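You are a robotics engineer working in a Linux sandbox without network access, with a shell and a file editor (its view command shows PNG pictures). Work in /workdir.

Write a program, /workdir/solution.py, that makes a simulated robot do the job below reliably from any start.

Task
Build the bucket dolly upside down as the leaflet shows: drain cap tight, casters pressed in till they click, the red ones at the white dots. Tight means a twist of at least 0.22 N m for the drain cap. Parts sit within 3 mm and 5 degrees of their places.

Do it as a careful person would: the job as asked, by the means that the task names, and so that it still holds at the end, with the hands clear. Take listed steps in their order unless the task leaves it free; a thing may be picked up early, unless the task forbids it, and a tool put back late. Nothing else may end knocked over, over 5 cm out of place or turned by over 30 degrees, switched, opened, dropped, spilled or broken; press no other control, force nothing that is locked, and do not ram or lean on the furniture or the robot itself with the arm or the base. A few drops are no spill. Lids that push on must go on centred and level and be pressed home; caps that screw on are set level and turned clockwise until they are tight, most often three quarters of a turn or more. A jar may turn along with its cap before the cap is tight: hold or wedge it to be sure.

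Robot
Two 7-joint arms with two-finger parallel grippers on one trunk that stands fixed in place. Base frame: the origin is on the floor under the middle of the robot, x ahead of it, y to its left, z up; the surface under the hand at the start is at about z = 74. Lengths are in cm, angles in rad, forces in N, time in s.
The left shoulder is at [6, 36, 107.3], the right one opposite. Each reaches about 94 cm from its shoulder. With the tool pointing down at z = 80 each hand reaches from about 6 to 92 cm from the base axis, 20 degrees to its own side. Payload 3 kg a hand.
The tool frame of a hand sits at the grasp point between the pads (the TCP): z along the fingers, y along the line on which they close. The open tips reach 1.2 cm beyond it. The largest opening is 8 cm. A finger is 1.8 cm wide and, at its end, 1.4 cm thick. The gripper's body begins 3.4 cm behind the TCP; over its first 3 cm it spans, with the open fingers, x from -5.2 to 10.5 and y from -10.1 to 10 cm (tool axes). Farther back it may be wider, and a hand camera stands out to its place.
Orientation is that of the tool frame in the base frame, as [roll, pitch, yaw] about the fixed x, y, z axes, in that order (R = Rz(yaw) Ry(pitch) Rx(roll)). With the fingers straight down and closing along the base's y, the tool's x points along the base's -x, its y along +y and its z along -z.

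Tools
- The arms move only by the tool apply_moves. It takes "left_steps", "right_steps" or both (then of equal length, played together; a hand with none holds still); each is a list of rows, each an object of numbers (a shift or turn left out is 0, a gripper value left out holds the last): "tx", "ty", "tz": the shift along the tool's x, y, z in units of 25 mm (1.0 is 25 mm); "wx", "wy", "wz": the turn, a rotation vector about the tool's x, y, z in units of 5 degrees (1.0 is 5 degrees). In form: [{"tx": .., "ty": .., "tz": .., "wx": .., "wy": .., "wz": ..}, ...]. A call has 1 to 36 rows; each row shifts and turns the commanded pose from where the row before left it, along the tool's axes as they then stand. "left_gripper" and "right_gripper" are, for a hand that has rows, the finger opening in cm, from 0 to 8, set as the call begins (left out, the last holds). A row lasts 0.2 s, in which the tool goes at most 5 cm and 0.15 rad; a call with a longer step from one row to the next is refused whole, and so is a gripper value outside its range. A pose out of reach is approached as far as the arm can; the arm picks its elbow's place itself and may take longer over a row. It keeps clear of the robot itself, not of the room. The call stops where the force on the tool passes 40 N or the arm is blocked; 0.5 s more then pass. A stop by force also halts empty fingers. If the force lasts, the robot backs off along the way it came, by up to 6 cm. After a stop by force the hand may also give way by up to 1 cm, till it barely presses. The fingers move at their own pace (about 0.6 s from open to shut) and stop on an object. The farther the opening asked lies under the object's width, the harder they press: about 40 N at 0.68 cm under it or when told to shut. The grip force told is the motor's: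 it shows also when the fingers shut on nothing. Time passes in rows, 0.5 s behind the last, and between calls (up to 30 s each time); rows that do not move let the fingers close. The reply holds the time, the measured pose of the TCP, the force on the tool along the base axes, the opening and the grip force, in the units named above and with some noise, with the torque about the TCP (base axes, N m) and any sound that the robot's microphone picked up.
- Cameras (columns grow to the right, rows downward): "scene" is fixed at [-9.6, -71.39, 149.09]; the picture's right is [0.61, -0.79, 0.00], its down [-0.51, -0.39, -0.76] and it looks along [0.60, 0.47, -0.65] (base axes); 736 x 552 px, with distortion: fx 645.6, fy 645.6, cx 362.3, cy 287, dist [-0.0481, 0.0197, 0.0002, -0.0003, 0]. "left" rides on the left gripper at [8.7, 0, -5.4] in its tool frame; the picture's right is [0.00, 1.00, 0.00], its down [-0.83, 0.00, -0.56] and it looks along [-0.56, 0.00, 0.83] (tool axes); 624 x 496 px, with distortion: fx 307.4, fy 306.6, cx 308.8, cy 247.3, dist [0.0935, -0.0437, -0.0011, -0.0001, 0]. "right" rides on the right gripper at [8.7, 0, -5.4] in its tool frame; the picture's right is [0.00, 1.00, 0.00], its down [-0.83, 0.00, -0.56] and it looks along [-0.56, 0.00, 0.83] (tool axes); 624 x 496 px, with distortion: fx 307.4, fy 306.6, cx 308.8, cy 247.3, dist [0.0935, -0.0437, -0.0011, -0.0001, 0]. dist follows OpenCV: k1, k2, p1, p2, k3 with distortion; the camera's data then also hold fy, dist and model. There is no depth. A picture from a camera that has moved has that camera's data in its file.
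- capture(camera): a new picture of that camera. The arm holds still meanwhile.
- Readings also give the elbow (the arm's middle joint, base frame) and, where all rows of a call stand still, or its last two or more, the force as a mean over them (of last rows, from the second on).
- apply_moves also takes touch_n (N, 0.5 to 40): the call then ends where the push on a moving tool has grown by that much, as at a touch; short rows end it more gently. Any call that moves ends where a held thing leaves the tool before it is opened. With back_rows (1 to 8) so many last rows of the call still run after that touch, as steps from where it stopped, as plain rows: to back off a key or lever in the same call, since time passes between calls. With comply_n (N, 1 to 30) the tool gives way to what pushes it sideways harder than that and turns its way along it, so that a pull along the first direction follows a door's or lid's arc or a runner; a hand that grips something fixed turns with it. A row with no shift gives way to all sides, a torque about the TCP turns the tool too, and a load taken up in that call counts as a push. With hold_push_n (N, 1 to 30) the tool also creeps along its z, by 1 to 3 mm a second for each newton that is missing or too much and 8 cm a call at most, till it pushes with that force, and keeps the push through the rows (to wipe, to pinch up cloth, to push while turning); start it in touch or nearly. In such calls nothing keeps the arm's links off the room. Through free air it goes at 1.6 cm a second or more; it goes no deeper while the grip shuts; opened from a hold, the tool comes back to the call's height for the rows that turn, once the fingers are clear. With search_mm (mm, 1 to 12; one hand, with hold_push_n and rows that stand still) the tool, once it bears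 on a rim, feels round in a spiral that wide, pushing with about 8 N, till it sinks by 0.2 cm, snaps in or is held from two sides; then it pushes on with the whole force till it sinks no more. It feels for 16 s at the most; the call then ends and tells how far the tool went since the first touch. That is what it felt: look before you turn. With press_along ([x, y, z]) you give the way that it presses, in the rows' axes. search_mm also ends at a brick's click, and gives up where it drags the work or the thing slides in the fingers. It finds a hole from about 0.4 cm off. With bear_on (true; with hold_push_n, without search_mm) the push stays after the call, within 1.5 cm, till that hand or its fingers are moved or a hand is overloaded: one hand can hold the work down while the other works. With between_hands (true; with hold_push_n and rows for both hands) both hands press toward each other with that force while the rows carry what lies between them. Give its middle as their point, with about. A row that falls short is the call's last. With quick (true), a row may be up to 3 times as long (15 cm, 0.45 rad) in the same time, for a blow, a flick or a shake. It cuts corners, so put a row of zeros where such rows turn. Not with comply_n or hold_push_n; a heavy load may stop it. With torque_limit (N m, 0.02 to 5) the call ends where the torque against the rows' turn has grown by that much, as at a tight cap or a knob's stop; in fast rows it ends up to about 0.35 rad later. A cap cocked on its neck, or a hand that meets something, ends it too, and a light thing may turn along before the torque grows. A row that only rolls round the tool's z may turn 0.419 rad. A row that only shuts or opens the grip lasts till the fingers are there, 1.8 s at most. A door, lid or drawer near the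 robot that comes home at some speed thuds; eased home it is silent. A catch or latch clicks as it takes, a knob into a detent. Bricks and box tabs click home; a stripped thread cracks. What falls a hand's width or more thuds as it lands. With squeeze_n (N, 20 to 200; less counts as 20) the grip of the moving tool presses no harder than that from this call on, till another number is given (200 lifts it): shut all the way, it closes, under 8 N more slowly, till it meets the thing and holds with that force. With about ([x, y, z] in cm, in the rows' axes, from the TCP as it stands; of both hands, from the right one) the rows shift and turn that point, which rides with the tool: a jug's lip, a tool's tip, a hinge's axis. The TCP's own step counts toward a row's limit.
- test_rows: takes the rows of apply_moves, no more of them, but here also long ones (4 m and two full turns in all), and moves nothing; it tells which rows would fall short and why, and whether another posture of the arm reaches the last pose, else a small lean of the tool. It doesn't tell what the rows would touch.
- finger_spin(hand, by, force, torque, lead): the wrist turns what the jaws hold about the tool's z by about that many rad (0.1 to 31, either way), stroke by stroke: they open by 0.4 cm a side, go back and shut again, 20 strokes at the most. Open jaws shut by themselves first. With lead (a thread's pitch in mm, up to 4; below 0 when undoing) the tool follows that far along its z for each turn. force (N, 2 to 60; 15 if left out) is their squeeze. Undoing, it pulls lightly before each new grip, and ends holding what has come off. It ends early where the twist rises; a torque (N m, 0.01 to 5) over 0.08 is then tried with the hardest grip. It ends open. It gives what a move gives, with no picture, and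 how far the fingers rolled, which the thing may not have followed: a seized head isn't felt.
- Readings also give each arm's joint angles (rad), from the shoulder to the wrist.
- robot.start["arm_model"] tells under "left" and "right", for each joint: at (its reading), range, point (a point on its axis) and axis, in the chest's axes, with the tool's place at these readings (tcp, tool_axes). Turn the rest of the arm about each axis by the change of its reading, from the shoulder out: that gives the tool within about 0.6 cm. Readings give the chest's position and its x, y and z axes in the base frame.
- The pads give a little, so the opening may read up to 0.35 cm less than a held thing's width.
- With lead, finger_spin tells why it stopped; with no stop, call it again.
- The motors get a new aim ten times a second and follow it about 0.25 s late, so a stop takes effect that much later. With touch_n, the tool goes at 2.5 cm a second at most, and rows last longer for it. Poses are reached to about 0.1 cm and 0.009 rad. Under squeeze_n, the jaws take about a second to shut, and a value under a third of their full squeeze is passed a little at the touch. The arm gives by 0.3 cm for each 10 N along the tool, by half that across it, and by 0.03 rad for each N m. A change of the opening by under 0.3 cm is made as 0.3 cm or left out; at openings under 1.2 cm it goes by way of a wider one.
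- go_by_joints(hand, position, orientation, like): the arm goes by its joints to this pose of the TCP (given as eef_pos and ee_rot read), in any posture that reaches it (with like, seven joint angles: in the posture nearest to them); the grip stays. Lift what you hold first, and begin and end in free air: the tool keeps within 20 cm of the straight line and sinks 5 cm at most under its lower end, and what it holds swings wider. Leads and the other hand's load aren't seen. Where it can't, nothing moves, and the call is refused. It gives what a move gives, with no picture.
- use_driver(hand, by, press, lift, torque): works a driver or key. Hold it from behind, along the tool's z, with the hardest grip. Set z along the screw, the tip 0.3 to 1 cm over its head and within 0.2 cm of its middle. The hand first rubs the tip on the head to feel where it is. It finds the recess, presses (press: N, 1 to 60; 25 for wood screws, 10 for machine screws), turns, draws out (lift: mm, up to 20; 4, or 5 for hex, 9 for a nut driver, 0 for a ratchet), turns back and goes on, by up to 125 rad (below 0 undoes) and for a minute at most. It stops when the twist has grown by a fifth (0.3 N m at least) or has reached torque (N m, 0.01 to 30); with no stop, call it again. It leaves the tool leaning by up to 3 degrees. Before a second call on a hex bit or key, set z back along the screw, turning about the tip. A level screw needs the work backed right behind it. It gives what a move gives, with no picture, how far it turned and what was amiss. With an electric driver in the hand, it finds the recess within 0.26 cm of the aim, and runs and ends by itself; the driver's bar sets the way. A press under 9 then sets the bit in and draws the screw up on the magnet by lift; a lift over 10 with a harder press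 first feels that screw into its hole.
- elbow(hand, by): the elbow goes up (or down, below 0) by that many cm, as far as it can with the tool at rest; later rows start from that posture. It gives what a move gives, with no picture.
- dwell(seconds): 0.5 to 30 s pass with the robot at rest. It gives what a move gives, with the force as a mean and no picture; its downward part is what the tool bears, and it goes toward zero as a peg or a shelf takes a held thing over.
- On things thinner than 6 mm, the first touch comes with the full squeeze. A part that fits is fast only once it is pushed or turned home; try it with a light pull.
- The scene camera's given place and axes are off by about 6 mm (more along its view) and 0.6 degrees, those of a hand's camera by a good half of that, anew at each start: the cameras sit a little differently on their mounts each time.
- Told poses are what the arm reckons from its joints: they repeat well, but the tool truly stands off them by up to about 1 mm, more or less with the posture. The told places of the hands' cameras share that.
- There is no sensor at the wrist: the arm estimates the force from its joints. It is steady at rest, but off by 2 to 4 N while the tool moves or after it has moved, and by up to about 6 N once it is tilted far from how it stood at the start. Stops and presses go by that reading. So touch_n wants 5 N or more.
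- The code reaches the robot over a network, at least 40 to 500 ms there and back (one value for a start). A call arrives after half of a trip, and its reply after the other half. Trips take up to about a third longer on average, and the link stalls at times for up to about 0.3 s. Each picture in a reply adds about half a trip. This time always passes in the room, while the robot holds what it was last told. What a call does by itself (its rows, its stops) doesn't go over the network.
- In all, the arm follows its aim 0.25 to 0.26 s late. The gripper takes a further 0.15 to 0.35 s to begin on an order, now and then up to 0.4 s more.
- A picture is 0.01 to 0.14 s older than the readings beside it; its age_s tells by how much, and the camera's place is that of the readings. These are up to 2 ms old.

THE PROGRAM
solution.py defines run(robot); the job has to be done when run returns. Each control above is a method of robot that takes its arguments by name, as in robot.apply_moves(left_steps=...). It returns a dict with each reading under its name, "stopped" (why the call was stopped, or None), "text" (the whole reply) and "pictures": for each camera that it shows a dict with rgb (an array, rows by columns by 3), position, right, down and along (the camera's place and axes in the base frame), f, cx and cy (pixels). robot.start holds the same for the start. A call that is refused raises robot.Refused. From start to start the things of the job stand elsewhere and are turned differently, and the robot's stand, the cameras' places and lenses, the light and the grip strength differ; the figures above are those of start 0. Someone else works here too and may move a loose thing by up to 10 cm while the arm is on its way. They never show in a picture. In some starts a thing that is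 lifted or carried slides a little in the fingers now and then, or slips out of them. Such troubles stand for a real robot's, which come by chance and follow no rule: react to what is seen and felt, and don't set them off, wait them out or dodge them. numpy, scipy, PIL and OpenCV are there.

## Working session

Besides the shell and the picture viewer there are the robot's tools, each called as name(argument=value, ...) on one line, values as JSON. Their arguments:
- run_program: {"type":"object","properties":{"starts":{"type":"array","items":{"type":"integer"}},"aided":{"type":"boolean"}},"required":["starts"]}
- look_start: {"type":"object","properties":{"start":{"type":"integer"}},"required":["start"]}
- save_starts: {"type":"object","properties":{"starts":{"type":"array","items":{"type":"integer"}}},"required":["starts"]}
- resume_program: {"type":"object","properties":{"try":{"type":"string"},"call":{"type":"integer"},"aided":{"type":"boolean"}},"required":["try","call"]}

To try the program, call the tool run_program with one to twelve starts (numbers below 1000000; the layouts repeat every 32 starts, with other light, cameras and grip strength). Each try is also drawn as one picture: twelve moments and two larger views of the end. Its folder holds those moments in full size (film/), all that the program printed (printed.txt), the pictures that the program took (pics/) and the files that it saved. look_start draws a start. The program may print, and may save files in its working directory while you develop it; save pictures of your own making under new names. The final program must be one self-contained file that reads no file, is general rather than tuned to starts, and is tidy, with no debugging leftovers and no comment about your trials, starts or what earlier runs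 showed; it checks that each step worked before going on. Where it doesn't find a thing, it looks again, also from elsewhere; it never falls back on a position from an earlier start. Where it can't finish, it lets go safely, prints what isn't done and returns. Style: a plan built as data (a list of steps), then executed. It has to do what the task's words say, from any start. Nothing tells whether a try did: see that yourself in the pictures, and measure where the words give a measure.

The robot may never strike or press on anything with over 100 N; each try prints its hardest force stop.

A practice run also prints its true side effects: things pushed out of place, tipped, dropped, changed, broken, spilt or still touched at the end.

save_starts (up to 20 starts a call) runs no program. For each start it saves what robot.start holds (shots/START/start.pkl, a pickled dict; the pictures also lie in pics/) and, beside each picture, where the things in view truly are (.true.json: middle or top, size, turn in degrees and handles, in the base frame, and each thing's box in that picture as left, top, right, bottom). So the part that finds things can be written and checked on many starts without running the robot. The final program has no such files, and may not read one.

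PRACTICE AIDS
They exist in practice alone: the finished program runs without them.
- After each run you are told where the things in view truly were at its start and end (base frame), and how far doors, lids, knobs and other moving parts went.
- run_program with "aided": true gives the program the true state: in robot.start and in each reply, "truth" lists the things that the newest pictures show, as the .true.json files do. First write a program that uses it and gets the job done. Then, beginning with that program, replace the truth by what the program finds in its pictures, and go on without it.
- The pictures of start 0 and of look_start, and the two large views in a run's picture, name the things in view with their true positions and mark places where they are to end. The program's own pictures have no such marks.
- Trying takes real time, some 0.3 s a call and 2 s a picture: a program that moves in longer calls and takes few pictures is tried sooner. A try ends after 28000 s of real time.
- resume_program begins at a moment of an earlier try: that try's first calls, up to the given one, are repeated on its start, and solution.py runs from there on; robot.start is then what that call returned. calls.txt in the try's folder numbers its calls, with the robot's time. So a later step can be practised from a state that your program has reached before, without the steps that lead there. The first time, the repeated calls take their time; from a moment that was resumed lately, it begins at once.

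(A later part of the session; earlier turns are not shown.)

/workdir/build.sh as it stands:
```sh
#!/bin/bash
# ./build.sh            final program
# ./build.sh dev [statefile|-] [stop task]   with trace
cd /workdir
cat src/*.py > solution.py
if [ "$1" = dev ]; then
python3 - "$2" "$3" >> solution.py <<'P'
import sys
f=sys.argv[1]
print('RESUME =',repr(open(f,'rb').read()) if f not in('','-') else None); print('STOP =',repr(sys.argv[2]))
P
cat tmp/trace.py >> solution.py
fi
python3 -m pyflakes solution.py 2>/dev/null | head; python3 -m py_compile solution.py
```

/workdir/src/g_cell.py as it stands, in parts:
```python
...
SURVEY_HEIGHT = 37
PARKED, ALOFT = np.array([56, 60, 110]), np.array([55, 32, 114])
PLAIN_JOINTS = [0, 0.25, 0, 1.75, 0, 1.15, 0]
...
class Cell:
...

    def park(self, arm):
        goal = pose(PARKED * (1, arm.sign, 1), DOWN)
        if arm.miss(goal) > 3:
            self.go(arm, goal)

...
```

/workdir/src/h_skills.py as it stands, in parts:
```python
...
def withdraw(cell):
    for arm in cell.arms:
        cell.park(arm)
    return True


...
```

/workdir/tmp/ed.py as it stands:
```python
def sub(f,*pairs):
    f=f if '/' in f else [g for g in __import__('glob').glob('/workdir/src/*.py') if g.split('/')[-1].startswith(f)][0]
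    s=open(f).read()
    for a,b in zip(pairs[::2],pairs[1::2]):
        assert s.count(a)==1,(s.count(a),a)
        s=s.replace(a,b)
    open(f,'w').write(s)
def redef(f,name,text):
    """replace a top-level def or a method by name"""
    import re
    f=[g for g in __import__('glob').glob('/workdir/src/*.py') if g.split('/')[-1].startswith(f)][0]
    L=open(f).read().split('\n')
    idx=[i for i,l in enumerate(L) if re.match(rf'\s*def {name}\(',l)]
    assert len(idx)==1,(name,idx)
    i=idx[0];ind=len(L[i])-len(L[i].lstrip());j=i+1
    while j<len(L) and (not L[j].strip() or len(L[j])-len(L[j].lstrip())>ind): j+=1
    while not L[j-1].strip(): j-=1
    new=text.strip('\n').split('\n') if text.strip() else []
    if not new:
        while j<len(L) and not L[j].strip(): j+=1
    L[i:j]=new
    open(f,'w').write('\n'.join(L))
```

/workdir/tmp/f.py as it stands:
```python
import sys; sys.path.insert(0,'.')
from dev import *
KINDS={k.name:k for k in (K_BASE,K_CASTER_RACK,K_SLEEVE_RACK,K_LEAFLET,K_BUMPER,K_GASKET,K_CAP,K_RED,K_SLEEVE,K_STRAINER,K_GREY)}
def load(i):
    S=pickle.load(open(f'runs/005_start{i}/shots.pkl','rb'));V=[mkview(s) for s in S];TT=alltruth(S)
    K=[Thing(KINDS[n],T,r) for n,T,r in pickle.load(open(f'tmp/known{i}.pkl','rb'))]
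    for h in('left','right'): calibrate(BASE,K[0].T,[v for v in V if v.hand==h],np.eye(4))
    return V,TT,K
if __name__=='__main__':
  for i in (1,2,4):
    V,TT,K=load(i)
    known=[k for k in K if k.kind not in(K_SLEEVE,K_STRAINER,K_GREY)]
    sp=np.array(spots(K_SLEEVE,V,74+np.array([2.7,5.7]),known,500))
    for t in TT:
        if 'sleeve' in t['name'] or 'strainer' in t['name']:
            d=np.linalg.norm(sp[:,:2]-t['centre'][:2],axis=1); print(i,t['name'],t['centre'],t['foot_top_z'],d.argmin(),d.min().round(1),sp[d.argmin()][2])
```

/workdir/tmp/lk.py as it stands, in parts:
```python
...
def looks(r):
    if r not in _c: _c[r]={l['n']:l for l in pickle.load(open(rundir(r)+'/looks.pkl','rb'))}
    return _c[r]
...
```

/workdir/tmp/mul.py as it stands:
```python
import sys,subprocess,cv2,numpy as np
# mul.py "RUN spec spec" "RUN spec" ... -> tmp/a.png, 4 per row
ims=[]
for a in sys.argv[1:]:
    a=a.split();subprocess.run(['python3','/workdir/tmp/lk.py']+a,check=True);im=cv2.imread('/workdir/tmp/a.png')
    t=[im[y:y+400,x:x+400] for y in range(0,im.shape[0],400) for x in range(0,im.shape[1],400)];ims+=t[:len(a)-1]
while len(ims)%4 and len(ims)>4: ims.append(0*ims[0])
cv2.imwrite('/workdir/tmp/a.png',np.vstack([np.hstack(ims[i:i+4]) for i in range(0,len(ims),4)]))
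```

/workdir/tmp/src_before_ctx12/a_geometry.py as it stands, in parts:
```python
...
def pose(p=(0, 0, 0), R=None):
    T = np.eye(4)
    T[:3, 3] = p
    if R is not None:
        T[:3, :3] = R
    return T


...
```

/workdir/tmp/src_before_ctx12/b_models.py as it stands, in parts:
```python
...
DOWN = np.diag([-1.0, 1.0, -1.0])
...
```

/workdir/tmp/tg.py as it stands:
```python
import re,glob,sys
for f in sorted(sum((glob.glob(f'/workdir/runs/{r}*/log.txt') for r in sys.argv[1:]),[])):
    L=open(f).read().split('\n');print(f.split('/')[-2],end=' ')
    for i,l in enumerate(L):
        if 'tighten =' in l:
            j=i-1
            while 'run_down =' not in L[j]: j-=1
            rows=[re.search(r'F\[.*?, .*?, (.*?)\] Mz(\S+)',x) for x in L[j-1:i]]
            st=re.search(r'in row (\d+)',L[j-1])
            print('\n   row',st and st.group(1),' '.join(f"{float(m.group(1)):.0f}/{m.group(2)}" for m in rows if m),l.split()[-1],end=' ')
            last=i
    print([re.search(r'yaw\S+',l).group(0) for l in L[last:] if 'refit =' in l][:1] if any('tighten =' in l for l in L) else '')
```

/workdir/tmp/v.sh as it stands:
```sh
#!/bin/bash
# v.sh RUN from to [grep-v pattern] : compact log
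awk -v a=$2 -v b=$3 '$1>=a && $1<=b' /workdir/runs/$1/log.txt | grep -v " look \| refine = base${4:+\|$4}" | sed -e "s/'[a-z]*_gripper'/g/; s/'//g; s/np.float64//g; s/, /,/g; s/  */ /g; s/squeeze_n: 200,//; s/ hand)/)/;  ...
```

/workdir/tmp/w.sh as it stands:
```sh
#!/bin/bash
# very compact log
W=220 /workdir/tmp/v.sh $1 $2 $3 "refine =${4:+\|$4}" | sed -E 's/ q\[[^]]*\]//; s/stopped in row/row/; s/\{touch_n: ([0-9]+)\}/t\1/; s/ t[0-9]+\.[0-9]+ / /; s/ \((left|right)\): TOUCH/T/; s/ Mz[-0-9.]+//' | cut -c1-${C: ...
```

```bash
cd /workdir; for s in 42 46 47 48 49 50; do grep FINAL runs/036_start$s/log.txt | cut -c1-260; done; python3 tmp/tg.py 036; grep -h "MISHAP" runs/036_*/log.txt; n=$(grep "MISHAP" runs/036_start42/log.txt | awk '{print $1}'); C=170 tmp/w.sh 036_start42 $((n-14)) $((n+8))
```

```text
 705  FINAL bum78.2 sle79.5 bum78.2 sle79.5 bum78.2 sle79.5 bum78.2 sle79.5 bum78.2 sle79.5 str79.2 gas77.8 cas83.1/-89 cas83.1/-89 cas83.1/-89 cas83.1/-89 baseyaw 0.8
 738  FINAL bum78.2 sle79.5 bum78.2 sle79.5 bum78.2 sle79.5 bum78.2 sle79.5 bum78.2 sle79.5 str79.2 gas77.8 cas83.1/-89 cas83.1/-89 cas83.1/-89 cas83.1/-88 baseyaw 1.2
 560  FINAL bum78.2 sle79.5 bum78.2 sle79.5 bum78.2 sle79.5 bum78.2 sle79.5 bum78.2 sle79.5 str79.2 gas77.8 cas83.1/-88 cas83.1/-88 cas83.1/-88 cas83.1/-88 baseyaw 2.0
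 611  FINAL bum78.2 sle79.5 bum78.2 sle79.5 bum78.2 sle79.5 bum78.2 sle79.5 bum78.2 sle79.5 str79.2 gas77.8 cas83.1/-90 cas83.1/-89 cas83.1/-90 cas83.1/-90 baseyaw 0.2
 666  FINAL bum78.2 sle79.5 bum78.2 sle79.5 bum78.2 sle79.5 bum78.2 sle79.5 bum78.2 sle79.5 str79.2 gas77.8 cas83.1/-89 cas83.1/-88 cas83.1/-88 cas83.1/-88 baseyaw 1.4
 572  FINAL bum78.2 sle79.5 bum78.2 sle79.5 bum78.2 sle79.5 bum78.2 sle79.5 bum78.2 sle79.5 str79.2 gas77.8 cas83.1/-87 cas83.1/-87 cas83.1/-87 cas83.1/-87 baseyaw 2.8
036_start42 
   row 22 1/0.02 20/0.01 24/0.2 22/0.67 22/0.79 26/0.18 True ['yaw1.4']
036_start46 
   row 5 1/0.14 19/0.04 23/0.09 24/0.69 22/0.3 True ['yaw0.2']
036_start47 
   row 23 -1/0.08 24/0.19 20/0.58 20/0.52 23/0.76 22/-0.03 True ['yaw1.9']
036_start48 
   row 22 1/0.11 18/0.3 18/-0.14 24/0.06 27/0.54 21/-0.18 True ['yaw0.6']
036_start49 
   row 16 1/0.12 21/0.06 24/0.07 23/-0.01 22/0.0 24/0.06 23/0.06 24/0.01 23/0.02 22/0.14 22/0.07 False 
   row 12 0/0.13 22/0.13 21/0.15 22/0.05 22/0.1 22/-0.04 22/0.04 22/0.14 21/0.18 21/0.11 False 
   row 14 -2/0.16 22/0.21 16/0.31 19/0.62 19/0.73 17/0.14 True ['yaw0.7']
036_start50 
   row 22 1/0.25 21/-0.01 20/0.49 22/-0.02 True ['yaw2.9']
 590    MISHAP the left hand does not reach [72.  6. 88.]
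 674     MISHAP a grey caster slipped out of the fingers
 342    MISHAP the grasp of a sleeve failed
 576 . l3 p[72.43,6.2,88.01] F[-1.8,-0.6,-1.5] w2.8 
 577 . l22 t7 p[72.47,6.05,87.32] F[0.5,-0.8,1.3] w2.8 row 8T 
 578 . l17 t7 p[72.48,6.01,87.23] F[-1.2,-1.8,0.6] w2.8 row 5T 
 579 . l3 p[72.57,5.89,87.85] F[-0.4,-1.4,-1.8] w2.8 
 580 . l21 t7 p[72.61,5.73,86.88] F[0.6,-0.5,0.9] w2.8 row 10T 
 581 . l14 t7 p[72.56,5.71,86.87] F[0.0,-1.5,-1.3] w2.8 row 5T 
 582 . l5 p[72.56,5.86,89.34] F[-1.2,-1.0,-2.2] w2.8 
 583 . l5 p[72.63,6.21,91.07] F[-1.0,-0.8,-0.9] w2.8 
 584 regard_load: PRIOR d[-0.03,-0.57,0.29] tilt4 yaw91.0
 584 regard_load = in tool: d[-0.51 0.15 -0.25] [ -2. -17.6 -1.4]
 584 refit = [68.37,-5.77,74.0] up[0.0,-0.0,1.0] yaw1.2 s0.73
 584 aim = [72.46,6.19,85.07] up[-0.04,0.74,-0.67] yaw88.6 HELD d[0.13,-1.07,0.55] tilt4 yaw91.0
 585 . l10 p[72.29,5.98,88.77] F[0.0,-0.9,-0.8] w2.8 left hand OOR: row 7 (row 7: the arm is stretched; short by 0.2 cm and 0.122 rad) 
 586 . l4 p[72.32,6.13,88.81] F[-1.6,-2.6,-0.1] w2.8 left hand OOR: row 1 (row 1: the arm is stretched; short by 0.3 cm and 0.105 rad) 
 586 unwind: left
 587 . l1 p[72.23,6.09,91.86] F[-0.5,-0.8,0.9] w2.8 
 588 . l7 p[61.21,22.83,113.83] F[-0.5,-1.3,-1.5] w2.8 
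 589 . l0 {hand: left,position: [55,32,114],orientation: [3.141592653589793,0,3.141592653589793],like: [0,0.25,0,1.75,0,1.15,0]} p[55.0,31.97,114.0] F[0.1,-0.1,-1.8] w2.8
 590 . l24 p[71.89,7.13,89.45] F[-1.8,-0.1,-0.5] w2.8 left hand OOR: row 21 (row 21: the arm is stretched; short by 1.4 cm and 0.07 rad) 
 590 MISHAP the left hand does not reach [72. 6. 88.]
 591 . r0 {seconds: 1.5} p[56.22,-60.03,109.99] F[2.0,1.9,-1.0] w6.3 
 591 put_away: 
 592 . l36 p[82.49,8.3,83.89] F[-2.3,0.4,-0.4] w2.8 
 593 . l1 p[82.48,8.3,83.86] F[-1.7,0.9,-1.1] w2.8 
 594 . l22 t7 p[82.43,8.21,79.66] F[-1.8,-0.4,1.9] w2.8 
 595 . l1 {g: 4.1} p[82.44,8.2,79.56] F[-1.4,-0.8,1.8] w4.1 
 596 . l5 p[82.49,8.25,83.0] F[-1.8,0.8,0.2] w4.1 
 596 carry_out: ===== grey caster into socket 2 real 1676s cpu 184s
 596 sighted: grey caster at [82.4 7.9 77.7] left cost 2.3 w5.00/6.30 lean 12,15 -> base [72.5 7.8 78.6]
 597 . l36 {g: 6.3} p[79.17,7.92,86.1] F[0.2,0.1,-1.6] w6.3 
 598 . l11 {g: 6.3} p[78.2,7.92,85.98] F[-1.2,-1.3,0.7] w6.3 
```

```bash
cd /workdir && python3 - <<'E'
import sys; sys.path.insert(0,'tmp')
from ed import *
sub('g','PARKED, ALOFT = np.array([56, 60, 110]), np.array([55, 32, 114])','PARKED, RESTING, ALOFT = np.array([[56, 60, 110], [42, 54, 110], [55, 32, 114]])  # for the left hand',
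'''    def park(self, arm):
        goal = pose(PARKED * (1, arm.sign, 1), DOWN)''','''    def park(self, arm, place=PARKED):
        goal = pose(place * (1, arm.sign, 1), DOWN)''')
sub('h','        cell.park(arm)\n    return True','        cell.park(arm, RESTING)\n    return True')
E
grep -n "park\|withdraw" tmp/trace.py; ./build.sh dev; OMP_NUM_THREADS=1 python3 tmp/mock.py 2 | tail -2
```

```text
The dolly is built.
2 369 32 takes, drags [22, 0]
```

run_program(starts=[51,52,53,54,55,56], aided=true)

```text
start 51: the program ran to its end; ended at 1348 s after 603 calls; force stops 0; side effects: none; picture: runs/037_start51/film.png
truly, at the start (base frame, cm): rubber bumper middle [43.6, -40.7, 74.8], turned 13.0 degrees; caster sleeve middle [39.6, -25.3, 75.5], turned 154.0 degrees; rubber bumper middle [46.4, -51.9, 74.8], turned 95.0 degrees; caster sleeve middle [73.6, -42.4, 75.5], turned 155.0 degrees; rubber bumper middle [56.4, -50.7, 74.8], turned 96.0 degrees; caster sleeve middle [56.5, -34.5, 75.8], turned -90.0 degrees; rubber bumper middle [81.0, -41.0, 74.8], turned 167.0 degrees; caster sleeve middle [48.2, -62.0, 75.5], turned 175.0 degrees; rubber bumper middle [67.2, -43.2, 74.8], turned -98.0 degrees; caster sleeve middle [82.9, -48.7, 75.5], turned -137.0 degrees; drain strainer middle [73.4, -53.3, 75.2], turned 71.0 degrees; drain gasket middle [51.5, -43.3, 74.4], turned -2.0 degrees; plain caster middle [51.7, 33.4, 75.5], turned 59.0 degrees; plain caster middle [65.2, 35.5, 75.5], turned -162.0 degrees; braked caster middle [54.0, 14.9, 78.8], turned -90.0 degrees; braked caster middle [79.1, 12.2, 75.5], turned 76.0 degrees
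truly, at the end (base frame, cm): rubber bumper middle [63.1, -24.4, 78.2], turned -49.0 degrees; caster sleeve middle [62.1, 2.7, 79.5], turned -177.0 degrees; rubber bumper middle [46.9, -19.7, 78.2], turned 144.0 degrees; caster sleeve middle [72.4, -10.4, 79.5], turned 158.0 degrees; rubber bumper middle [46.4, -3.0, 78.2], turned 148.0 degrees; caster sleeve middle [63.1, -24.3, 79.5], turned -74.0 degrees; rubber bumper middle [62.2, 2.7, 78.2], turned -151.0 degrees; caster sleeve middle [47.0, -19.7, 79.5], turned -133.0 degrees; rubber bumper middle [72.4, -10.5, 78.2], turned -85.0 degrees; caster sleeve middle [46.4, -3.0, 79.5], turned -95.0 degrees; drain gasket middle [58.2, -11.0, 77.8], turned 44.0 degrees; plain caster middle [63.1, -25.6, 83.1], turned -88.0 degrees; plain caster middle [62.2, 1.4, 83.1], turned -88.0 degrees; braked caster middle [46.5, -4.5, 83.1], turned -88.0 degrees; braked caster middle [47.1, -21.2, 83.1], turned -88.0 degrees; plain caster middle [72.4, -11.7, 83.1], turned -88.0 degrees
Mishap: the grasp of a strainer failed.
The dolly is built.

start 52: the program ran to its end; ended at 1333 s after 640 calls; force stops 1, the hardest at 40 N; side effects: none; picture: runs/037_start52/film.png
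truly, at the start (base frame, cm): rubber bumper middle [52.4, -42.4, 74.8], turned -169.0 degrees; caster sleeve middle [59.2, -45.2, 75.5], turned -155.0 degrees; rubber bumper middle [50.5, -51.7, 74.8], turned 166.0 degrees; caster sleeve middle [67.5, -25.9, 75.5], turned -61.0 degrees; rubber bumper middle [61.5, -37.9, 74.8], turned -96.0 degrees; caster sleeve middle [44.6, -25.7, 75.5], turned 5.0 degrees; rubber bumper middle [60.6, -56.5, 74.8], turned -148.0 degrees; caster sleeve middle [69.9, -44.7, 75.5], turned -139.0 degrees; rubber bumper middle [69.8, -38.1, 74.8], turned -93.0 degrees; caster sleeve middle [84.5, -29.4, 75.5], turned 121.0 degrees; drain strainer middle [84.3, -20.2, 75.2], turned 166.0 degrees; drain gasket middle [88.7, -47.1, 74.4], turned 158.0 degrees; plain caster middle [54.3, 31.3, 78.4], turned -104.0 degrees; plain caster middle [64.0, 29.2, 78.8], turned -90.0 degrees; braked caster middle [60.4, 13.1, 75.5], turned -99.0 degrees; braked caster middle [81.8, 34.0, 75.5], turned -76.0 degrees
truly, at the end (base frame, cm): rubber bumper middle [68.4, -19.6, 78.2], turned -130.0 degrees; caster sleeve middle [52.4, -15.0, 79.5], turned -116.0 degrees; rubber bumper middle [52.3, -15.0, 78.2], turned -136.0 degrees; caster sleeve middle [51.9, 1.7, 79.5], turned -77.0 degrees; rubber bumper middle [51.8, 1.7, 78.2], turned 28.0 degrees; caster sleeve middle [67.6, 7.3, 79.5], turned 37.0 degrees; rubber bumper middle [67.7, 7.3, 78.2], turned -165.0 degrees; caster sleeve middle [77.8, -5.9, 79.5], turned -112.0 degrees; rubber bumper middle [77.8, -5.9, 78.2], turned -79.0 degrees; caster sleeve middle [68.4, -19.7, 79.5], turned 131.0 degrees; drain gasket middle [63.5, -6.2, 77.8], turned -113.0 degrees; plain caster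 middle [68.4, -20.9, 83.1], turned -88.0 degrees; plain caster middle [77.8, -7.1, 83.1], turned -87.0 degrees; braked caster middle [51.9, 0.1, 83.1], turned -88.0 degrees; braked caster middle [52.4, -16.6, 83.1], turned -89.0 degrees; plain caster middle [67.6, 6.1, 83.1], turned -88.0 degrees
Mishap: a grey caster did not click.
The dolly is built.

start 53: the program ran to its end; ended at 1477 s after 614 calls; force stops 0; side effects: none; picture: runs/037_start53/film.png
truly, at the start (base frame, cm): rubber bumper middle [46.0, -38.0, 74.8], turned -90.0 degrees; caster sleeve middle [40.1, -38.9, 75.5], turned -102.0 degrees; rubber bumper middle [49.8, -46.6, 74.8], turned 100.0 degrees; caster sleeve middle [43.1, -45.5, 75.5], turned -35.0 degrees; rubber bumper middle [54.5, -35.3, 74.8], turned 139.0 degrees; caster sleeve middle [78.7, -8.8, 75.5], turned 127.0 degrees; rubber bumper middle [61.3, -50.3, 74.8], turned 40.0 degrees; caster sleeve middle [78.8, -21.1, 75.5], turned 6.0 degrees; rubber bumper middle [44.5, -59.1, 74.8], turned -158.0 degrees; caster sleeve middle [75.1, -49.8, 75.5], turned 53.0 degrees; drain strainer middle [81.1, -36.4, 75.2], turned 113.0 degrees; drain gasket middle [65.5, -39.2, 74.4], turned 65.0 degrees; plain caster middle [40.5, 27.1, 75.5], turned 68.0 degrees; plain caster middle [63.8, 46.0, 75.5], turned 48.0 degrees; braked caster middle [54.0, 19.9, 78.8], turned -90.0 degrees; braked caster middle [69.0, 28.9, 78.8], turned -90.0 degrees
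truly, at the end (base frame, cm): rubber bumper middle [63.0, -19.5, 78.2], turned -150.0 degrees; caster sleeve middle [63.1, -19.5, 79.5], turned -85.0 degrees; rubber bumper middle [46.9, 2.2, 78.2], turned 169.0 degrees; rubber bumper middle [62.7, 7.5, 78.2], turned 159.0 degrees; rubber bumper middle [72.8, -5.9, 78.2], turned 158.0 degrees; caster sleeve middle [62.7, 7.6, 79.5], turned 31.0 degrees; rubber bumper middle [47.1, -14.5, 78.2], turned -84.0 degrees; caster sleeve middle [72.7, -5.8, 79.5], turned 97.0 degrees; plain caster middle [62.7, 6.3, 83.1], turned -89.0 degrees; plain caster middle [72.7, -7.1, 83.1], turned -90.0 degrees; braked caster middle [47.1, -16.0, 83.1], turned -89.0 degrees; braked caster middle [46.9, 0.7, 83.1], turned -89.0 degrees; plain caster middle [63.0, -20.7, 83.1], turned -90.0 degrees
Mishap: the grasp of a grey caster failed.
The dolly is built.

start 54: the program ran to its end; ended at 1201 s after 416 calls; force stops 0; side effects: none; picture: runs/037_start54/film.png
truly, at the start (base frame, cm): rubber bumper middle [48.8, -24.0, 74.8], turned -20.0 degrees; caster sleeve middle [40.7, -22.2, 75.5], turned -177.0 degrees; rubber bumper middle [80.5, -29.1, 74.8], turned 23.0 degrees; caster sleeve middle [46.8, -17.9, 75.5], turned 110.0 degrees; rubber bumper middle [55.9, -38.4, 74.8], turned 8.0 degrees; caster sleeve middle [79.7, -13.3, 75.5], turned 177.0 degrees; rubber bumper middle [42.3, -41.6, 74.8], turned 88.0 degrees; caster sleeve middle [34.9, -3.6, 75.5], turned 7.0 degrees; rubber bumper middle [78.5, -5.8, 74.8], turned -5.0 degrees; caster sleeve middle [38.1, -32.2, 75.5], turned 134.0 degrees; drain strainer middle [71.6, -30.3, 75.2], turned -41.0 degrees; drain gasket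 middle [60.0, -22.9, 74.4], turned -81.0 degrees; plain caster middle [35.7, 46.1, 75.5], turned 142.0 degrees; plain caster middle [58.7, 54.8, 75.5], turned 37.0 degrees; braked caster middle [50.0, 31.1, 78.3], turned 83.0 degrees; braked caster middle [70.0, 39.3, 75.5], turned 129.0 degrees
truly, at the end (base frame, cm): rubber bumper middle [48.8, -24.0, 74.8], turned -20.0 degrees; caster sleeve middle [40.7, -22.2, 75.5], turned -177.0 degrees; rubber bumper middle [80.5, -29.1, 74.8], turned 23.0 degrees; caster sleeve middle [46.8, -17.9, 75.5], turned 110.0 degrees; rubber bumper middle [55.9, -38.4, 74.8], turned 8.0 degrees; caster sleeve middle [79.7, -13.3, 75.5], turned 177.0 degrees; rubber bumper middle [42.3, -41.6, 74.8], turned 88.0 degrees; caster sleeve middle [34.9, -3.6, 75.5], turned 7.0 degrees; rubber bumper middle [78.5, -5.8, 74.8], turned -5.0 degrees; caster sleeve middle [38.1, -32.2, 75.5], turned 134.0 degrees; drain strainer middle [52.9, 9.2, 79.2], turned -3.0 degrees; drain gasket middle [52.9, 9.2, 77.8], turned 41.0 degrees; plain caster middle [35.7, 46.1, 75.5], turned 142.0 degrees; plain caster middle [58.7, 54.8, 75.5], turned 37.0 degrees; braked caster middle [50.0, 31.1, 78.3], turned 83.0 degrees; braked caster middle [70.0, 39.3, 75.5], turned 129.0 degrees
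Not done: drain cap screwed tight; bumper over socket 1; bumper over socket 2; bumper over socket 3; bumper over socket 4; bumper over socket 5; sleeve into socket 1; sleeve into socket 2; sleeve into socket 3; sleeve into socket 4; sleeve into socket 5; red caster into socket 3; red caster into socket 4; grey caster into socket 1; grey caster into socket 2; grey caster into socket 5

start 55: the program ran to its end; ended at 2361 s after 945 calls; force stops 0; side effects: none; picture: runs/037_start55/film.png
truly, at the start (base frame, cm): rubber bumper middle [59.5, -46.1, 74.8], turned -114.0 degrees; caster sleeve middle [37.2, -25.4, 75.5], turned 75.0 degrees; rubber bumper middle [39.1, -37.0, 74.8], turned 77.0 degrees; caster sleeve middle [36.8, -16.1, 75.5], turned 74.0 degrees; rubber bumper middle [51.5, -27.4, 74.8], turned 173.0 degrees; caster sleeve middle [58.3, -15.4, 75.5], turned 84.0 degrees; rubber bumper middle [51.0, -36.5, 74.8], turned -62.0 degrees; caster sleeve middle [59.3, -36.5, 75.5], turned -26.0 degrees; rubber bumper middle [62.4, -29.7, 74.8], turned -78.0 degrees; caster sleeve middle [73.1, -23.3, 75.5], turned 55.0 degrees; drain strainer middle [74.1, 6.1, 75.2], turned -158.0 degrees; drain gasket middle [43.6, -25.7, 74.4], turned -144.0 degrees; plain caster middle [41.1, 48.7, 75.5], turned 151.0 degrees; plain caster middle [54.0, 39.2, 78.8], turned -90.0 degrees; braked caster middle [49.0, 29.9, 78.8], turned -90.0 degrees; braked caster middle [72.3, 34.4, 75.5], turned 174.0 degrees
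truly, at the end (base frame, cm): rubber bumper middle [41.6, 12.6, 78.2], turned -145.0 degrees; caster sleeve middle [57.5, 17.6, 79.5], turned 113.0 degrees; rubber bumper middle [41.6, -4.1, 78.2], turned -61.0 degrees; rubber bumper middle [67.4, 4.2, 78.2], turned -133.0 degrees; caster sleeve middle [41.5, -4.2, 79.5], turned 109.0 degrees; rubber bumper middle [57.4, -9.3, 78.2], turned -23.0 degrees; rubber bumper middle [57.5, 17.7, 78.2], turned -120.0 degrees; caster sleeve middle [41.6, 12.6, 79.5], turned 99.0 degrees; drain gasket middle [53.0, 4.1, 77.8], turned -85.0 degrees; braked caster middle [41.6, 11.0, 83.1], turned -90.0 degrees; braked caster middle [41.5, -5.7, 83.1], turned -91.0 degrees; plain caster middle [57.5, 16.4, 83.1], turned -90.0 degrees; drain cap middle [53.1, 4.2, 80.1], turned -126.0 degrees
Mishap: a strainer slipped out of the fingers.
Mishap: a sleeve slipped out of the fingers.
Mishap: a grey caster slipped out of the fingers.
Mishap: a grey caster slipped out of the fingers.
The dolly is built.

start 56: the program ran to its end; ended at 1740 s after 768 calls; force stops 1, the hardest at 40 N; side effects: none; picture: runs/037_start56/film.png
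truly, at the start (base frame, cm): rubber bumper middle [41.2, -29.8, 74.8], turned -86.0 degrees; caster sleeve middle [56.2, -44.4, 75.5], turned -127.0 degrees; rubber bumper middle [40.5, -44.9, 74.8], turned 108.0 degrees; caster sleeve middle [49.6, -43.4, 75.5], turned 113.0 degrees; rubber bumper middle [83.6, -26.8, 74.8], turned 160.0 degrees; caster sleeve middle [35.1, -10.8, 75.5], turned 81.0 degrees; rubber bumper middle [72.3, -50.3, 74.8], turned -144.0 degrees; caster sleeve middle [62.3, -35.5, 75.5], turned -81.0 degrees; rubber bumper middle [54.1, -35.5, 74.8], turned -15.0 degrees; caster sleeve middle [43.1, -21.0, 75.5], turned -28.0 degrees; drain strainer middle [54.1, -20.5, 75.2], turned 171.0 degrees; drain gasket middle [76.2, -40.3, 74.4], turned -107.0 degrees; plain caster middle [41.4, 44.7, 75.5], turned 24.0 degrees; plain caster middle [58.4, 45.9, 75.5], turned 64.0 degrees; braked caster middle [53.2, 18.2, 75.5], turned 33.0 degrees; braked caster middle [73.7, 38.0, 75.5], turned -176.0 degrees
truly, at the end (base frame, cm): rubber bumper middle [56.9, 9.8, 78.2], turned 11.0 degrees; caster sleeve middle [55.6, -17.1, 79.5], turned -129.0 degrees; rubber bumper middle [55.7, -17.2, 78.2], turned 55.0 degrees; caster sleeve middle [40.8, 5.4, 79.5], turned 171.0 degrees; rubber bumper middle [40.8, 5.5, 78.2], turned -43.0 degrees; caster sleeve middle [40.0, -11.2, 79.5], turned 21.0 degrees; rubber bumper middle [66.1, -4.1, 78.2], turned -108.0 degrees; caster sleeve middle [56.9, 9.8, 79.5], turned -37.0 degrees; rubber bumper middle [40.0, -11.3, 78.2], turned 24.0 degrees; caster sleeve middle [66.1, -4.2, 79.5], turned 2.0 degrees; drain gasket middle [51.9, -3.5, 77.8], turned -73.0 degrees; plain caster middle [55.5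, -18.4, 83.1], turned -92.0 degrees; plain caster middle [56.9, 8.6, 83.1], turned -93.0 degrees; braked caster middle [39.9, -12.8, 83.1], turned -93.0 degrees; braked caster middle [40.7, 3.9, 83.1], turned -93.0 degrees; plain caster middle [66.0, -5.4, 83.1], turned -92.0 degrees
Mishap: a red caster slipped out of the fingers.
Mishap: a red caster did not come away: stopped in row 3 (right hand): the force on the tool changed by as much as was asked; the commanded pose now lies on the row's line, as far along as the tool got.
Mishap: a red caster slipped out of the fingers.
The dolly is built.
```

```bash
cd /workdir; for s in 51 52 53 55 56; do grep FINAL runs/037_start$s/log.txt | cut -c1-260; done; grep "carry_out: \|MISHAP\|sighted\|FINAL\|VALUE" runs/037_start54/log.txt | cut -c1-150 | head -24; n=$(grep "carry_out: ===== drain cap" runs/037_start54/log.txt | awk '{print $1}' | sed -n 1p); C=170 tmp/w.sh 037_start54 $n $((n+34)) | grep -v "{g: 8.0}"
```

```text
 603  FINAL bum78.2 sle79.5 bum78.2 sle79.5 bum78.2 sle79.5 bum78.2 sle79.5 bum78.2 sle79.5 str79.2 gas77.8 cas83.1/-88 cas83.1/-88 cas83.1/-88 cas83.1/-88 baseyaw 2.0
 640  FINAL bum78.2 sle79.5 bum78.2 sle79.5 bum78.2 sle79.5 bum78.2 sle79.5 bum78.2 sle79.5 str79.2 gas77.8 cas83.1/-88 cas83.1/-87 cas83.1/-88 cas83.1/-89 baseyaw 1.6
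 614  FINAL bum78.2 sle79.5 bum78.2 sle79.5 bum78.2 sle79.5 bum78.2 sle79.5 bum78.2 sle79.5 str79.2 gas77.8 cas83.1/-89 cas83.1/-90 cas83.1/-89 cas83.1/-89 baseyaw 0.6
 945  FINAL bum78.2 sle79.5 bum78.2 sle79.5 bum78.2 bum78.2 sle79.5 bum78.2 sle79.5 str79.2 gas77.8 cas83.1/-91 cas83.1/-90 cas83.1/-90 cas83.1/-91 cas83.1/-90 baseyaw -0.3
 768  FINAL bum78.2 sle79.5 bum78.2 sle79.5 bum78.2 sle79.5 bum78.2 sle79.5 bum78.2 sle79.5 str79.2 gas77.8 cas83.1/-92 cas83.1/-93 cas83.1/-93 cas83.1/-93 baseyaw -3.2
  76  carry_out: ===== strainer into the drain  real 303s cpu 80s
  76   sighted: strainer at [ 71.6 -30.3  75.2] right cost 0.5 w2.61/3.91 lean 0,0 -> base [52.9  9.  78. ]
  79   sighted = True
  96  carry_out: ===== gasket over the drain  real 341s cpu 82s
  96   sighted: gasket at [ 60.  -22.9  74.4] right cost 2.0 w0.75/2.05 lean 0,0 -> base [52.9  8.9 77.4]
  99   sighted = True
 113  carry_out: ===== drain cap screwed tight  real 370s cpu 84s
 113   sighted: drain cap at [ 68.5 -23.5  75.8] right cost 0.4 w4.18/5.48 lean 0,0 -> base [52.9  9.2 78.2]
 115   sighted = False
 115  carry_out: ===== drain cap screwed tight  real 372s cpu 85s
 127   sighted: drain cap at [ 65.3 -27.5  74.9] right cost 20.3 w4.18/5.48 lean 22,38 -> table [ 67.  -26.4  77.3]
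 131   sighted = True
 141  carry_out: ===== drain cap screwed tight  real 424s cpu 97s
 153   sighted: drain cap at [ 65.7 -23.3  75.9] right cost 18.4 w4.18/5.48 lean 24,4 -> table [ 65.9 -26.9  77.3]
 157   sighted = True
 167  carry_out: ===== drain cap screwed tight  real 479s cpu 110s
 167   sighted: drain cap at [ 68.1 -29.1  76.5] right cost 19.1 w4.18/5.48 lean 28,18 -> table [ 67.  -26.2  76.1]
 171   sighted = False
 171  carry_out: ===== drain cap screwed tight  real 499s cpu 121s
 171   sighted: drain cap at [ 68.1 -29.4  76. ] right cost 17.9 w4.18/5.48 lean 16,4 -> table [ 74.5 -18.9  77.3]
 175   sighted = False
 175  carry_out: ===== drain cap screwed tight  real 517s cpu 132s
 175   sighted: drain cap at [ 68.  -29.4  75.9] right cost 18.2 w4.18/5.48 lean 13,16 -> table [ 74.5 -18.9  77.3]
 179   sighted = True
 113 refit = [52.9,9.16,73.99] up[-0.0,0.0,1.0] yaw0.0 s0.69
 113 seated = True
 113 carry_out: ===== drain cap screwed tight real 370s cpu 84s
 113 sighted: drain cap at [ 68.5 -23.5 75.8] right cost 0.4 w4.18/5.48 lean 0,0 -> base [52.9 9.2 78.2]
 114 . r13 {g: 5.48} p[68.52,-23.46,82.54] F[1.7,0.0,1.6] w5.5 
 115 locate = False drain cap r0.80 [68.47,-23.51,74.0] up[-0.0,-0.0,1.0] yaw43.0 
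 115 sighted = False
 115 carry_out: ===== drain cap screwed tight real 372s cpu 85s
 115 seek: [(drain cap,1)]
 121 find_all = drain cap [ 65. -28. 75.]r0.79
 121 examine: drain cap r0.79 [65.26,-27.52,76.72] up[-0.0,0.01,-1.0] yaw-159.3 
 127 examine = drain cap r0.77 [65.27,-27.53,76.73] up[-0.0,0.01,-1.0] yaw-159.3 
 127 sighted: drain cap at [ 65.3 -27.5 74.9] right cost 20.3 w4.18/5.48 lean 22,38 -> table [ 67. -26.4 77.3]
 128 . r25 {g: 5.48} p[65.26,-27.77,85.69] F[1.1,1.9,2.2] w5.5 
 130 . r3 {g: 5.48} p[73.19,-27.76,85.55] F[0.9,1.0,1.1] w5.5 
 131 locate = True drain cap r0.66 [65.26,-27.5,76.74] up[-0.0,-0.0,-1.0] yaw-159.3 
 131 sighted = True
 131 take: 
 132 . r6 {g: 5.48} p[65.23,-27.68,78.65] F[2.4,0.2,1.4] w5.5 
 133 . r11 t8 p[65.26,-27.68,75.73] F[0.3,0.5,1.6] w5.5 
 134 . r1 {g: 0.0} p[65.27,-27.69,75.74] F[0.5,0.5,0.1] w4.18 
 134 set_down: 
 134 enter: 
 135 . r8 t20 p[65.26,-27.73,78.69] F[0.5,-0.3,0.3] w4.18 
 135 aim = [67.0,-27.43,77.09] up[-0.0,-0.63,-0.78] yaw-90.0 HELD 
 136 . r11 p[66.99,-27.38,80.43] F[2.5,0.9,-0.2] w4.18 
 137 . r27 t7 p[66.99,-27.42,76.85] F[0.3,1.8,0.2] w4.18 row 27T 
 138 . r1 {g: 5.48} p[67.01,-27.4,76.9] F[0.7,2.1,1.9] w5.48 
 139 . r5 p[66.97,-27.57,80.32] F[1.9,2.7,-0.2] w5.48 
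 140 . r4 p[67.05,-27.52,83.0] F[3.2,3.2,-0.1] w5.48 
 141 locate = False drain cap r0.66 [67.0,-26.43,77.32] up[-0.0,-0.88,-0.48] yaw-90.0 
 141 carry_out: ===== drain cap screwed tight real 424s cpu 97s
 141 seek: [(drain cap,1)]
 147 find_all = drain cap [ 66. -23. 76.]r0.83
 147 examine: drain cap r0.83 [65.21,-24.15,77.41] up[0.24,0.46,-0.86] yaw51.7 
```

```bash
cd /workdir && python3 - <<'E'
import pickle
print([ (l['n'],l['hand']) for l in pickle.load(open('runs/037_start54/looks.pkl','rb')) if 70<l['n']<185])
E
python3 tmp/mul.py "037_start54 78:67,-25.5,75:8 98:67,-25.5,75:8 115:67,-25.5,75:8 123:67,-25.5,75:8 125:67,-25.5,75:8 127:67,-25.5,75:8 141:67,-25.5,75:8 149:67,-25.5,75:8 167:67,-25.5,75:8 171:67,-25.5,75:8 175:67,-25.5,75:8 179:67,-25.5,75:8"; grep "sighted: \|MISHAP" runs/037_start54/log.txt | cut -c1-130 | tail -n +9
```

```text
[(72, 'left'), (74, 'left'), (76, 'left'), (79, 'right'), (85, 'right'), (92, 'right'), (94, 'right'), (96, 'right'), (99, 'right'), (105, 'right'), (110, 'right'), (113, 'right'), (115, 'right'), (117, 'right'), (119, 'right'), (121, 'right'), (123, 'right'), (125, 'right'), (127, 'right'), (129, 'right'), (131, 'right'), (141, 'right'), (143, 'right'), (145, 'right'), (147, 'right'), (149, 'right'), (151, 'right'), (153, 'right'), (155, 'right'), (157, 'right'), (167, 'right'), (169, 'right'), (171, 'right'), (173, 'right'), (175, 'right'), (177, 'right'), (179, 'right')]
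 201   sighted: drain cap at [ 74.4 -22.1  75.9] right cost 18.5 w4.18/5.48 lean 2,27 -> table [ 58.4 -21.9  77.3]
 205   sighted: drain cap at [ 74.5 -22.   75.9] right cost 18.5 w4.18/5.48 lean 1,27 -> table [ 58.4 -21.9  77.3]
 231   sighted: drain cap at [ 61.9 -25.3  75.9] left cost 18.8 w4.18/5.48 lean 14,16 -> table [ 57.9 -23.   77.3]
 260   sighted: drain cap at [ 63.4 -23.6  75.9] left cost 18.4 w4.18/5.48 lean 23,4 -> table [68.4 20.8 77.3]
 265   sighted: drain cap at [ 63.6 -23.6  75.9] left cost 18.4 w4.18/5.48 lean 23,4 -> table [68.4 20.8 77.3]
 293   sighted: drain cap at [72.7 24.4 75.8] left cost 18.6 w4.18/5.48 lean 24,4 -> table [77.  45.3 77.3]
 320   sighted: drain cap at [77.3 48.7 75.8] left cost 18.7 w4.18/5.48 lean 25,4 -> table [72.   1.1 77.3]
 348   sighted: drain cap at [72.4 -2.4 75.8] right cost 19.4 w4.18/5.48 lean 8,27 -> table [ 59.5 -24.7  77.3]
 376   sighted: drain cap at [ 59.8 -21.7  75.8] right cost 18.8 w4.18/5.48 lean 13,16 -> table [ 67.  -29.7  77.3]
 390   sighted: drain cap at [ 67.1 -26.7  76.5] right cost 19.3 w4.18/5.48 lean 35,6 -> table [ 65.7 -26.8  76.1]
 394   sighted: drain cap at [ 66.9 -26.3  76.6] right cost 18.3 w4.18/5.48 lean 11,4 -> table [ 74.5 -22.2  77.3]
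 398   sighted: drain cap at [ 67.1 -26.3  75.8] right cost 18.8 w4.18/5.48 lean 12,16 -> table [ 74.5 -22.2  77.3]Traceback (most recent call last):
  File "/workdir/tmp/lk.py", line 21, in <module>
    a=a.split(':');v=LV(r,int(a[0]));what=a[1] if len(a)>1 else ''
                     ~~^^^^^^^^^^^^^
  File "/workdir/tmp/lk.py", line 10, in LV
    l=looks(r)[n];F=sorted(glob.glob(rundir(r)+'/pics/*.json'),key=lambda f:int(f.split('/')[-1].split('_')[0]));F=[f for f in F if 'true' not in f];f=F[len(F)-('FINAL' in open(rundir(r)+'/log.txt').read())-len(looks(r))+list(looks(r)).index(n)][:-5]
      ~~~~~~~~^^^
KeyError: 78
Traceback (most recent call last):
  File "/workdir/tmp/mul.py", line 5, in <module>
    a=a.split();subprocess.run(['python3','/workdir/tmp/lk.py']+a,check=True);im=cv2.imread('/workdir/tmp/a.png')
                ~~~~~~~~~~~~~~^^^^^^^^^^^^^^^^^^^^^^^^^^^^^^^^^^^^^^^^^^^^^^^
subprocess.CalledProcessError: Command '['python3', '/workdir/tmp/lk.py', '037_start54', '78:67,-25.5,75:8', '98:67,-25.5,75:8', '115:67,-25.5,75:8', '123:67,-25.5,75:8', '125:67,-25.5,75:8', '127:67,-25.5,75:8', '141:67,-25.5,75:8', '149:67,-25.5,75:8', '167:67,-25.5,75:8', '171:67,-25.5,75:8', '175:67,-25.5,75:8', '179:67,-25.5,75:8']' returned non-zero exit status 1.
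```

View /workdir/tmp/a.png

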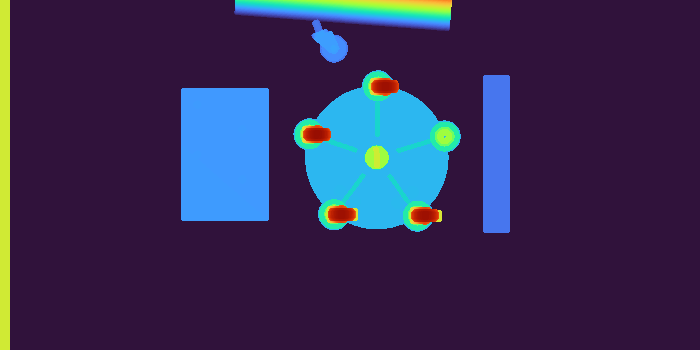

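```bash
cd /workdir && P=67,-25.5,75:7; python3 tmp/mul.py "037_start54 79:$P 99:$P 115:$P 123:$P 125:$P 127:$P 141:$P 149:$P 167:$P 171:$P 175:$P 179:$P"; sed -n '/^CAP = /,/^[A-Z]* = /p' src/b_models.py; grep -n "K_CAP\|ON_ITS_SIDE" src/d_search.py; sed -n '/^def rested/,/^def /p' src/d_search.py
```

```text
CAP = Model([Tube(2.09, 0, 2.68, stuff="yellow", rims=(1, 0.7, 1)),
             block((-1.76, 1.76), (-0.29, 0.29), (2.68, 3.68), stuff="yellow", rims=(0, 0.7, 0.5))], 0.2)
RED_CASTER = caster_model("red", True)
GREY_CASTER = caster_model("tyre", False)
CASTER_RACK = rack_model(26, 17, 2.8, CASTER_HOLES, 0.52)
SLEEVE_RACK = rack_model(31, 4.8, 2.0, SLEEVE_HOLES, 0.84)
LEAFLET = leaflet_model()
318:ON_ITS_SIDE = X + 0.12 * Z  # what points up in a lying peg
319:TOPPLED = np.concatenate([attitudes([Z, -Z], 1), attitudes([ON_ITS_SIDE], 24)])
330:K_CAP = Kind("drain cap", CAP, "yellow", 2.2 * Z, 2.2, spins(36)[:18], attitudes([Z, -Z, X, Y, X + Y, X - Y, X - Z], 24))
341:         (K_BASE, K_STRAINER): [3.95 * Z], (K_BASE, K_CAP): [4.85 * Z], (K_BASE, K_SLEEVE): SOCKETS + 3.95 * Z,
def rested(thing, views, known, table):
    """A fitted thing, set down in the hole or on the floor that it is nearly on, and level where it nearly is."""
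    kind, T = thing.kind, thing.T
    others = screens([other for other in known if other is not thing], thing.middle)
    for hole in holes(kind, known):
        if T[2, 2] > 0.95 and np.linalg.norm((hole - T)[:3, 3]) < 1.3:
            found = rated(kind, fit(kind.model, stood(T, hole[:3, 3]), views, STANDING, (6, 4, 3, 2, 1.5), others), views, others)
            if found.rating > thing.rating - 0.12:
                return found
    if kind in RINGS and T[2, 2] < -0.1:
        T = T @ pose(2 * kind.model.middle[2] * Z, turn(np.pi * X))
    up = T[:3, 1 if kind in CASTERS else 2]
    level = abs(up[2]) > 0.98
    if level:
        T = stepped(T, np.r_[0, 0, 0, turn_vector(aligning(up, np.sign(up[2]) * Z))], apply(T, kind.model.middle))
    points = apply(T, kind.model.points)
    gap = min(points[:, 2].min() - floor_heights(points[::9], known, table), key=abs)
    if abs(gap) > 0.8:
        return thing
    ray = sum(unit(view.eye - thing.middle) for view in views)
    T = fit(kind.model, shifted(T, -gap * ray / ray[2]), views, SEATED if level else (1, 1, 0.05, 0.05, 0.05, 0.3), (4, 3, 2, 1.5), others)
    found = rated(kind, T, views, others)
    return found if level and abs(gap) < 0.4 or found.rating > thing.rating - (0.06 if gap > -0.3 else 0.15) else thing


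def fits_at(kind, spot, views, known, table, orientations):
```

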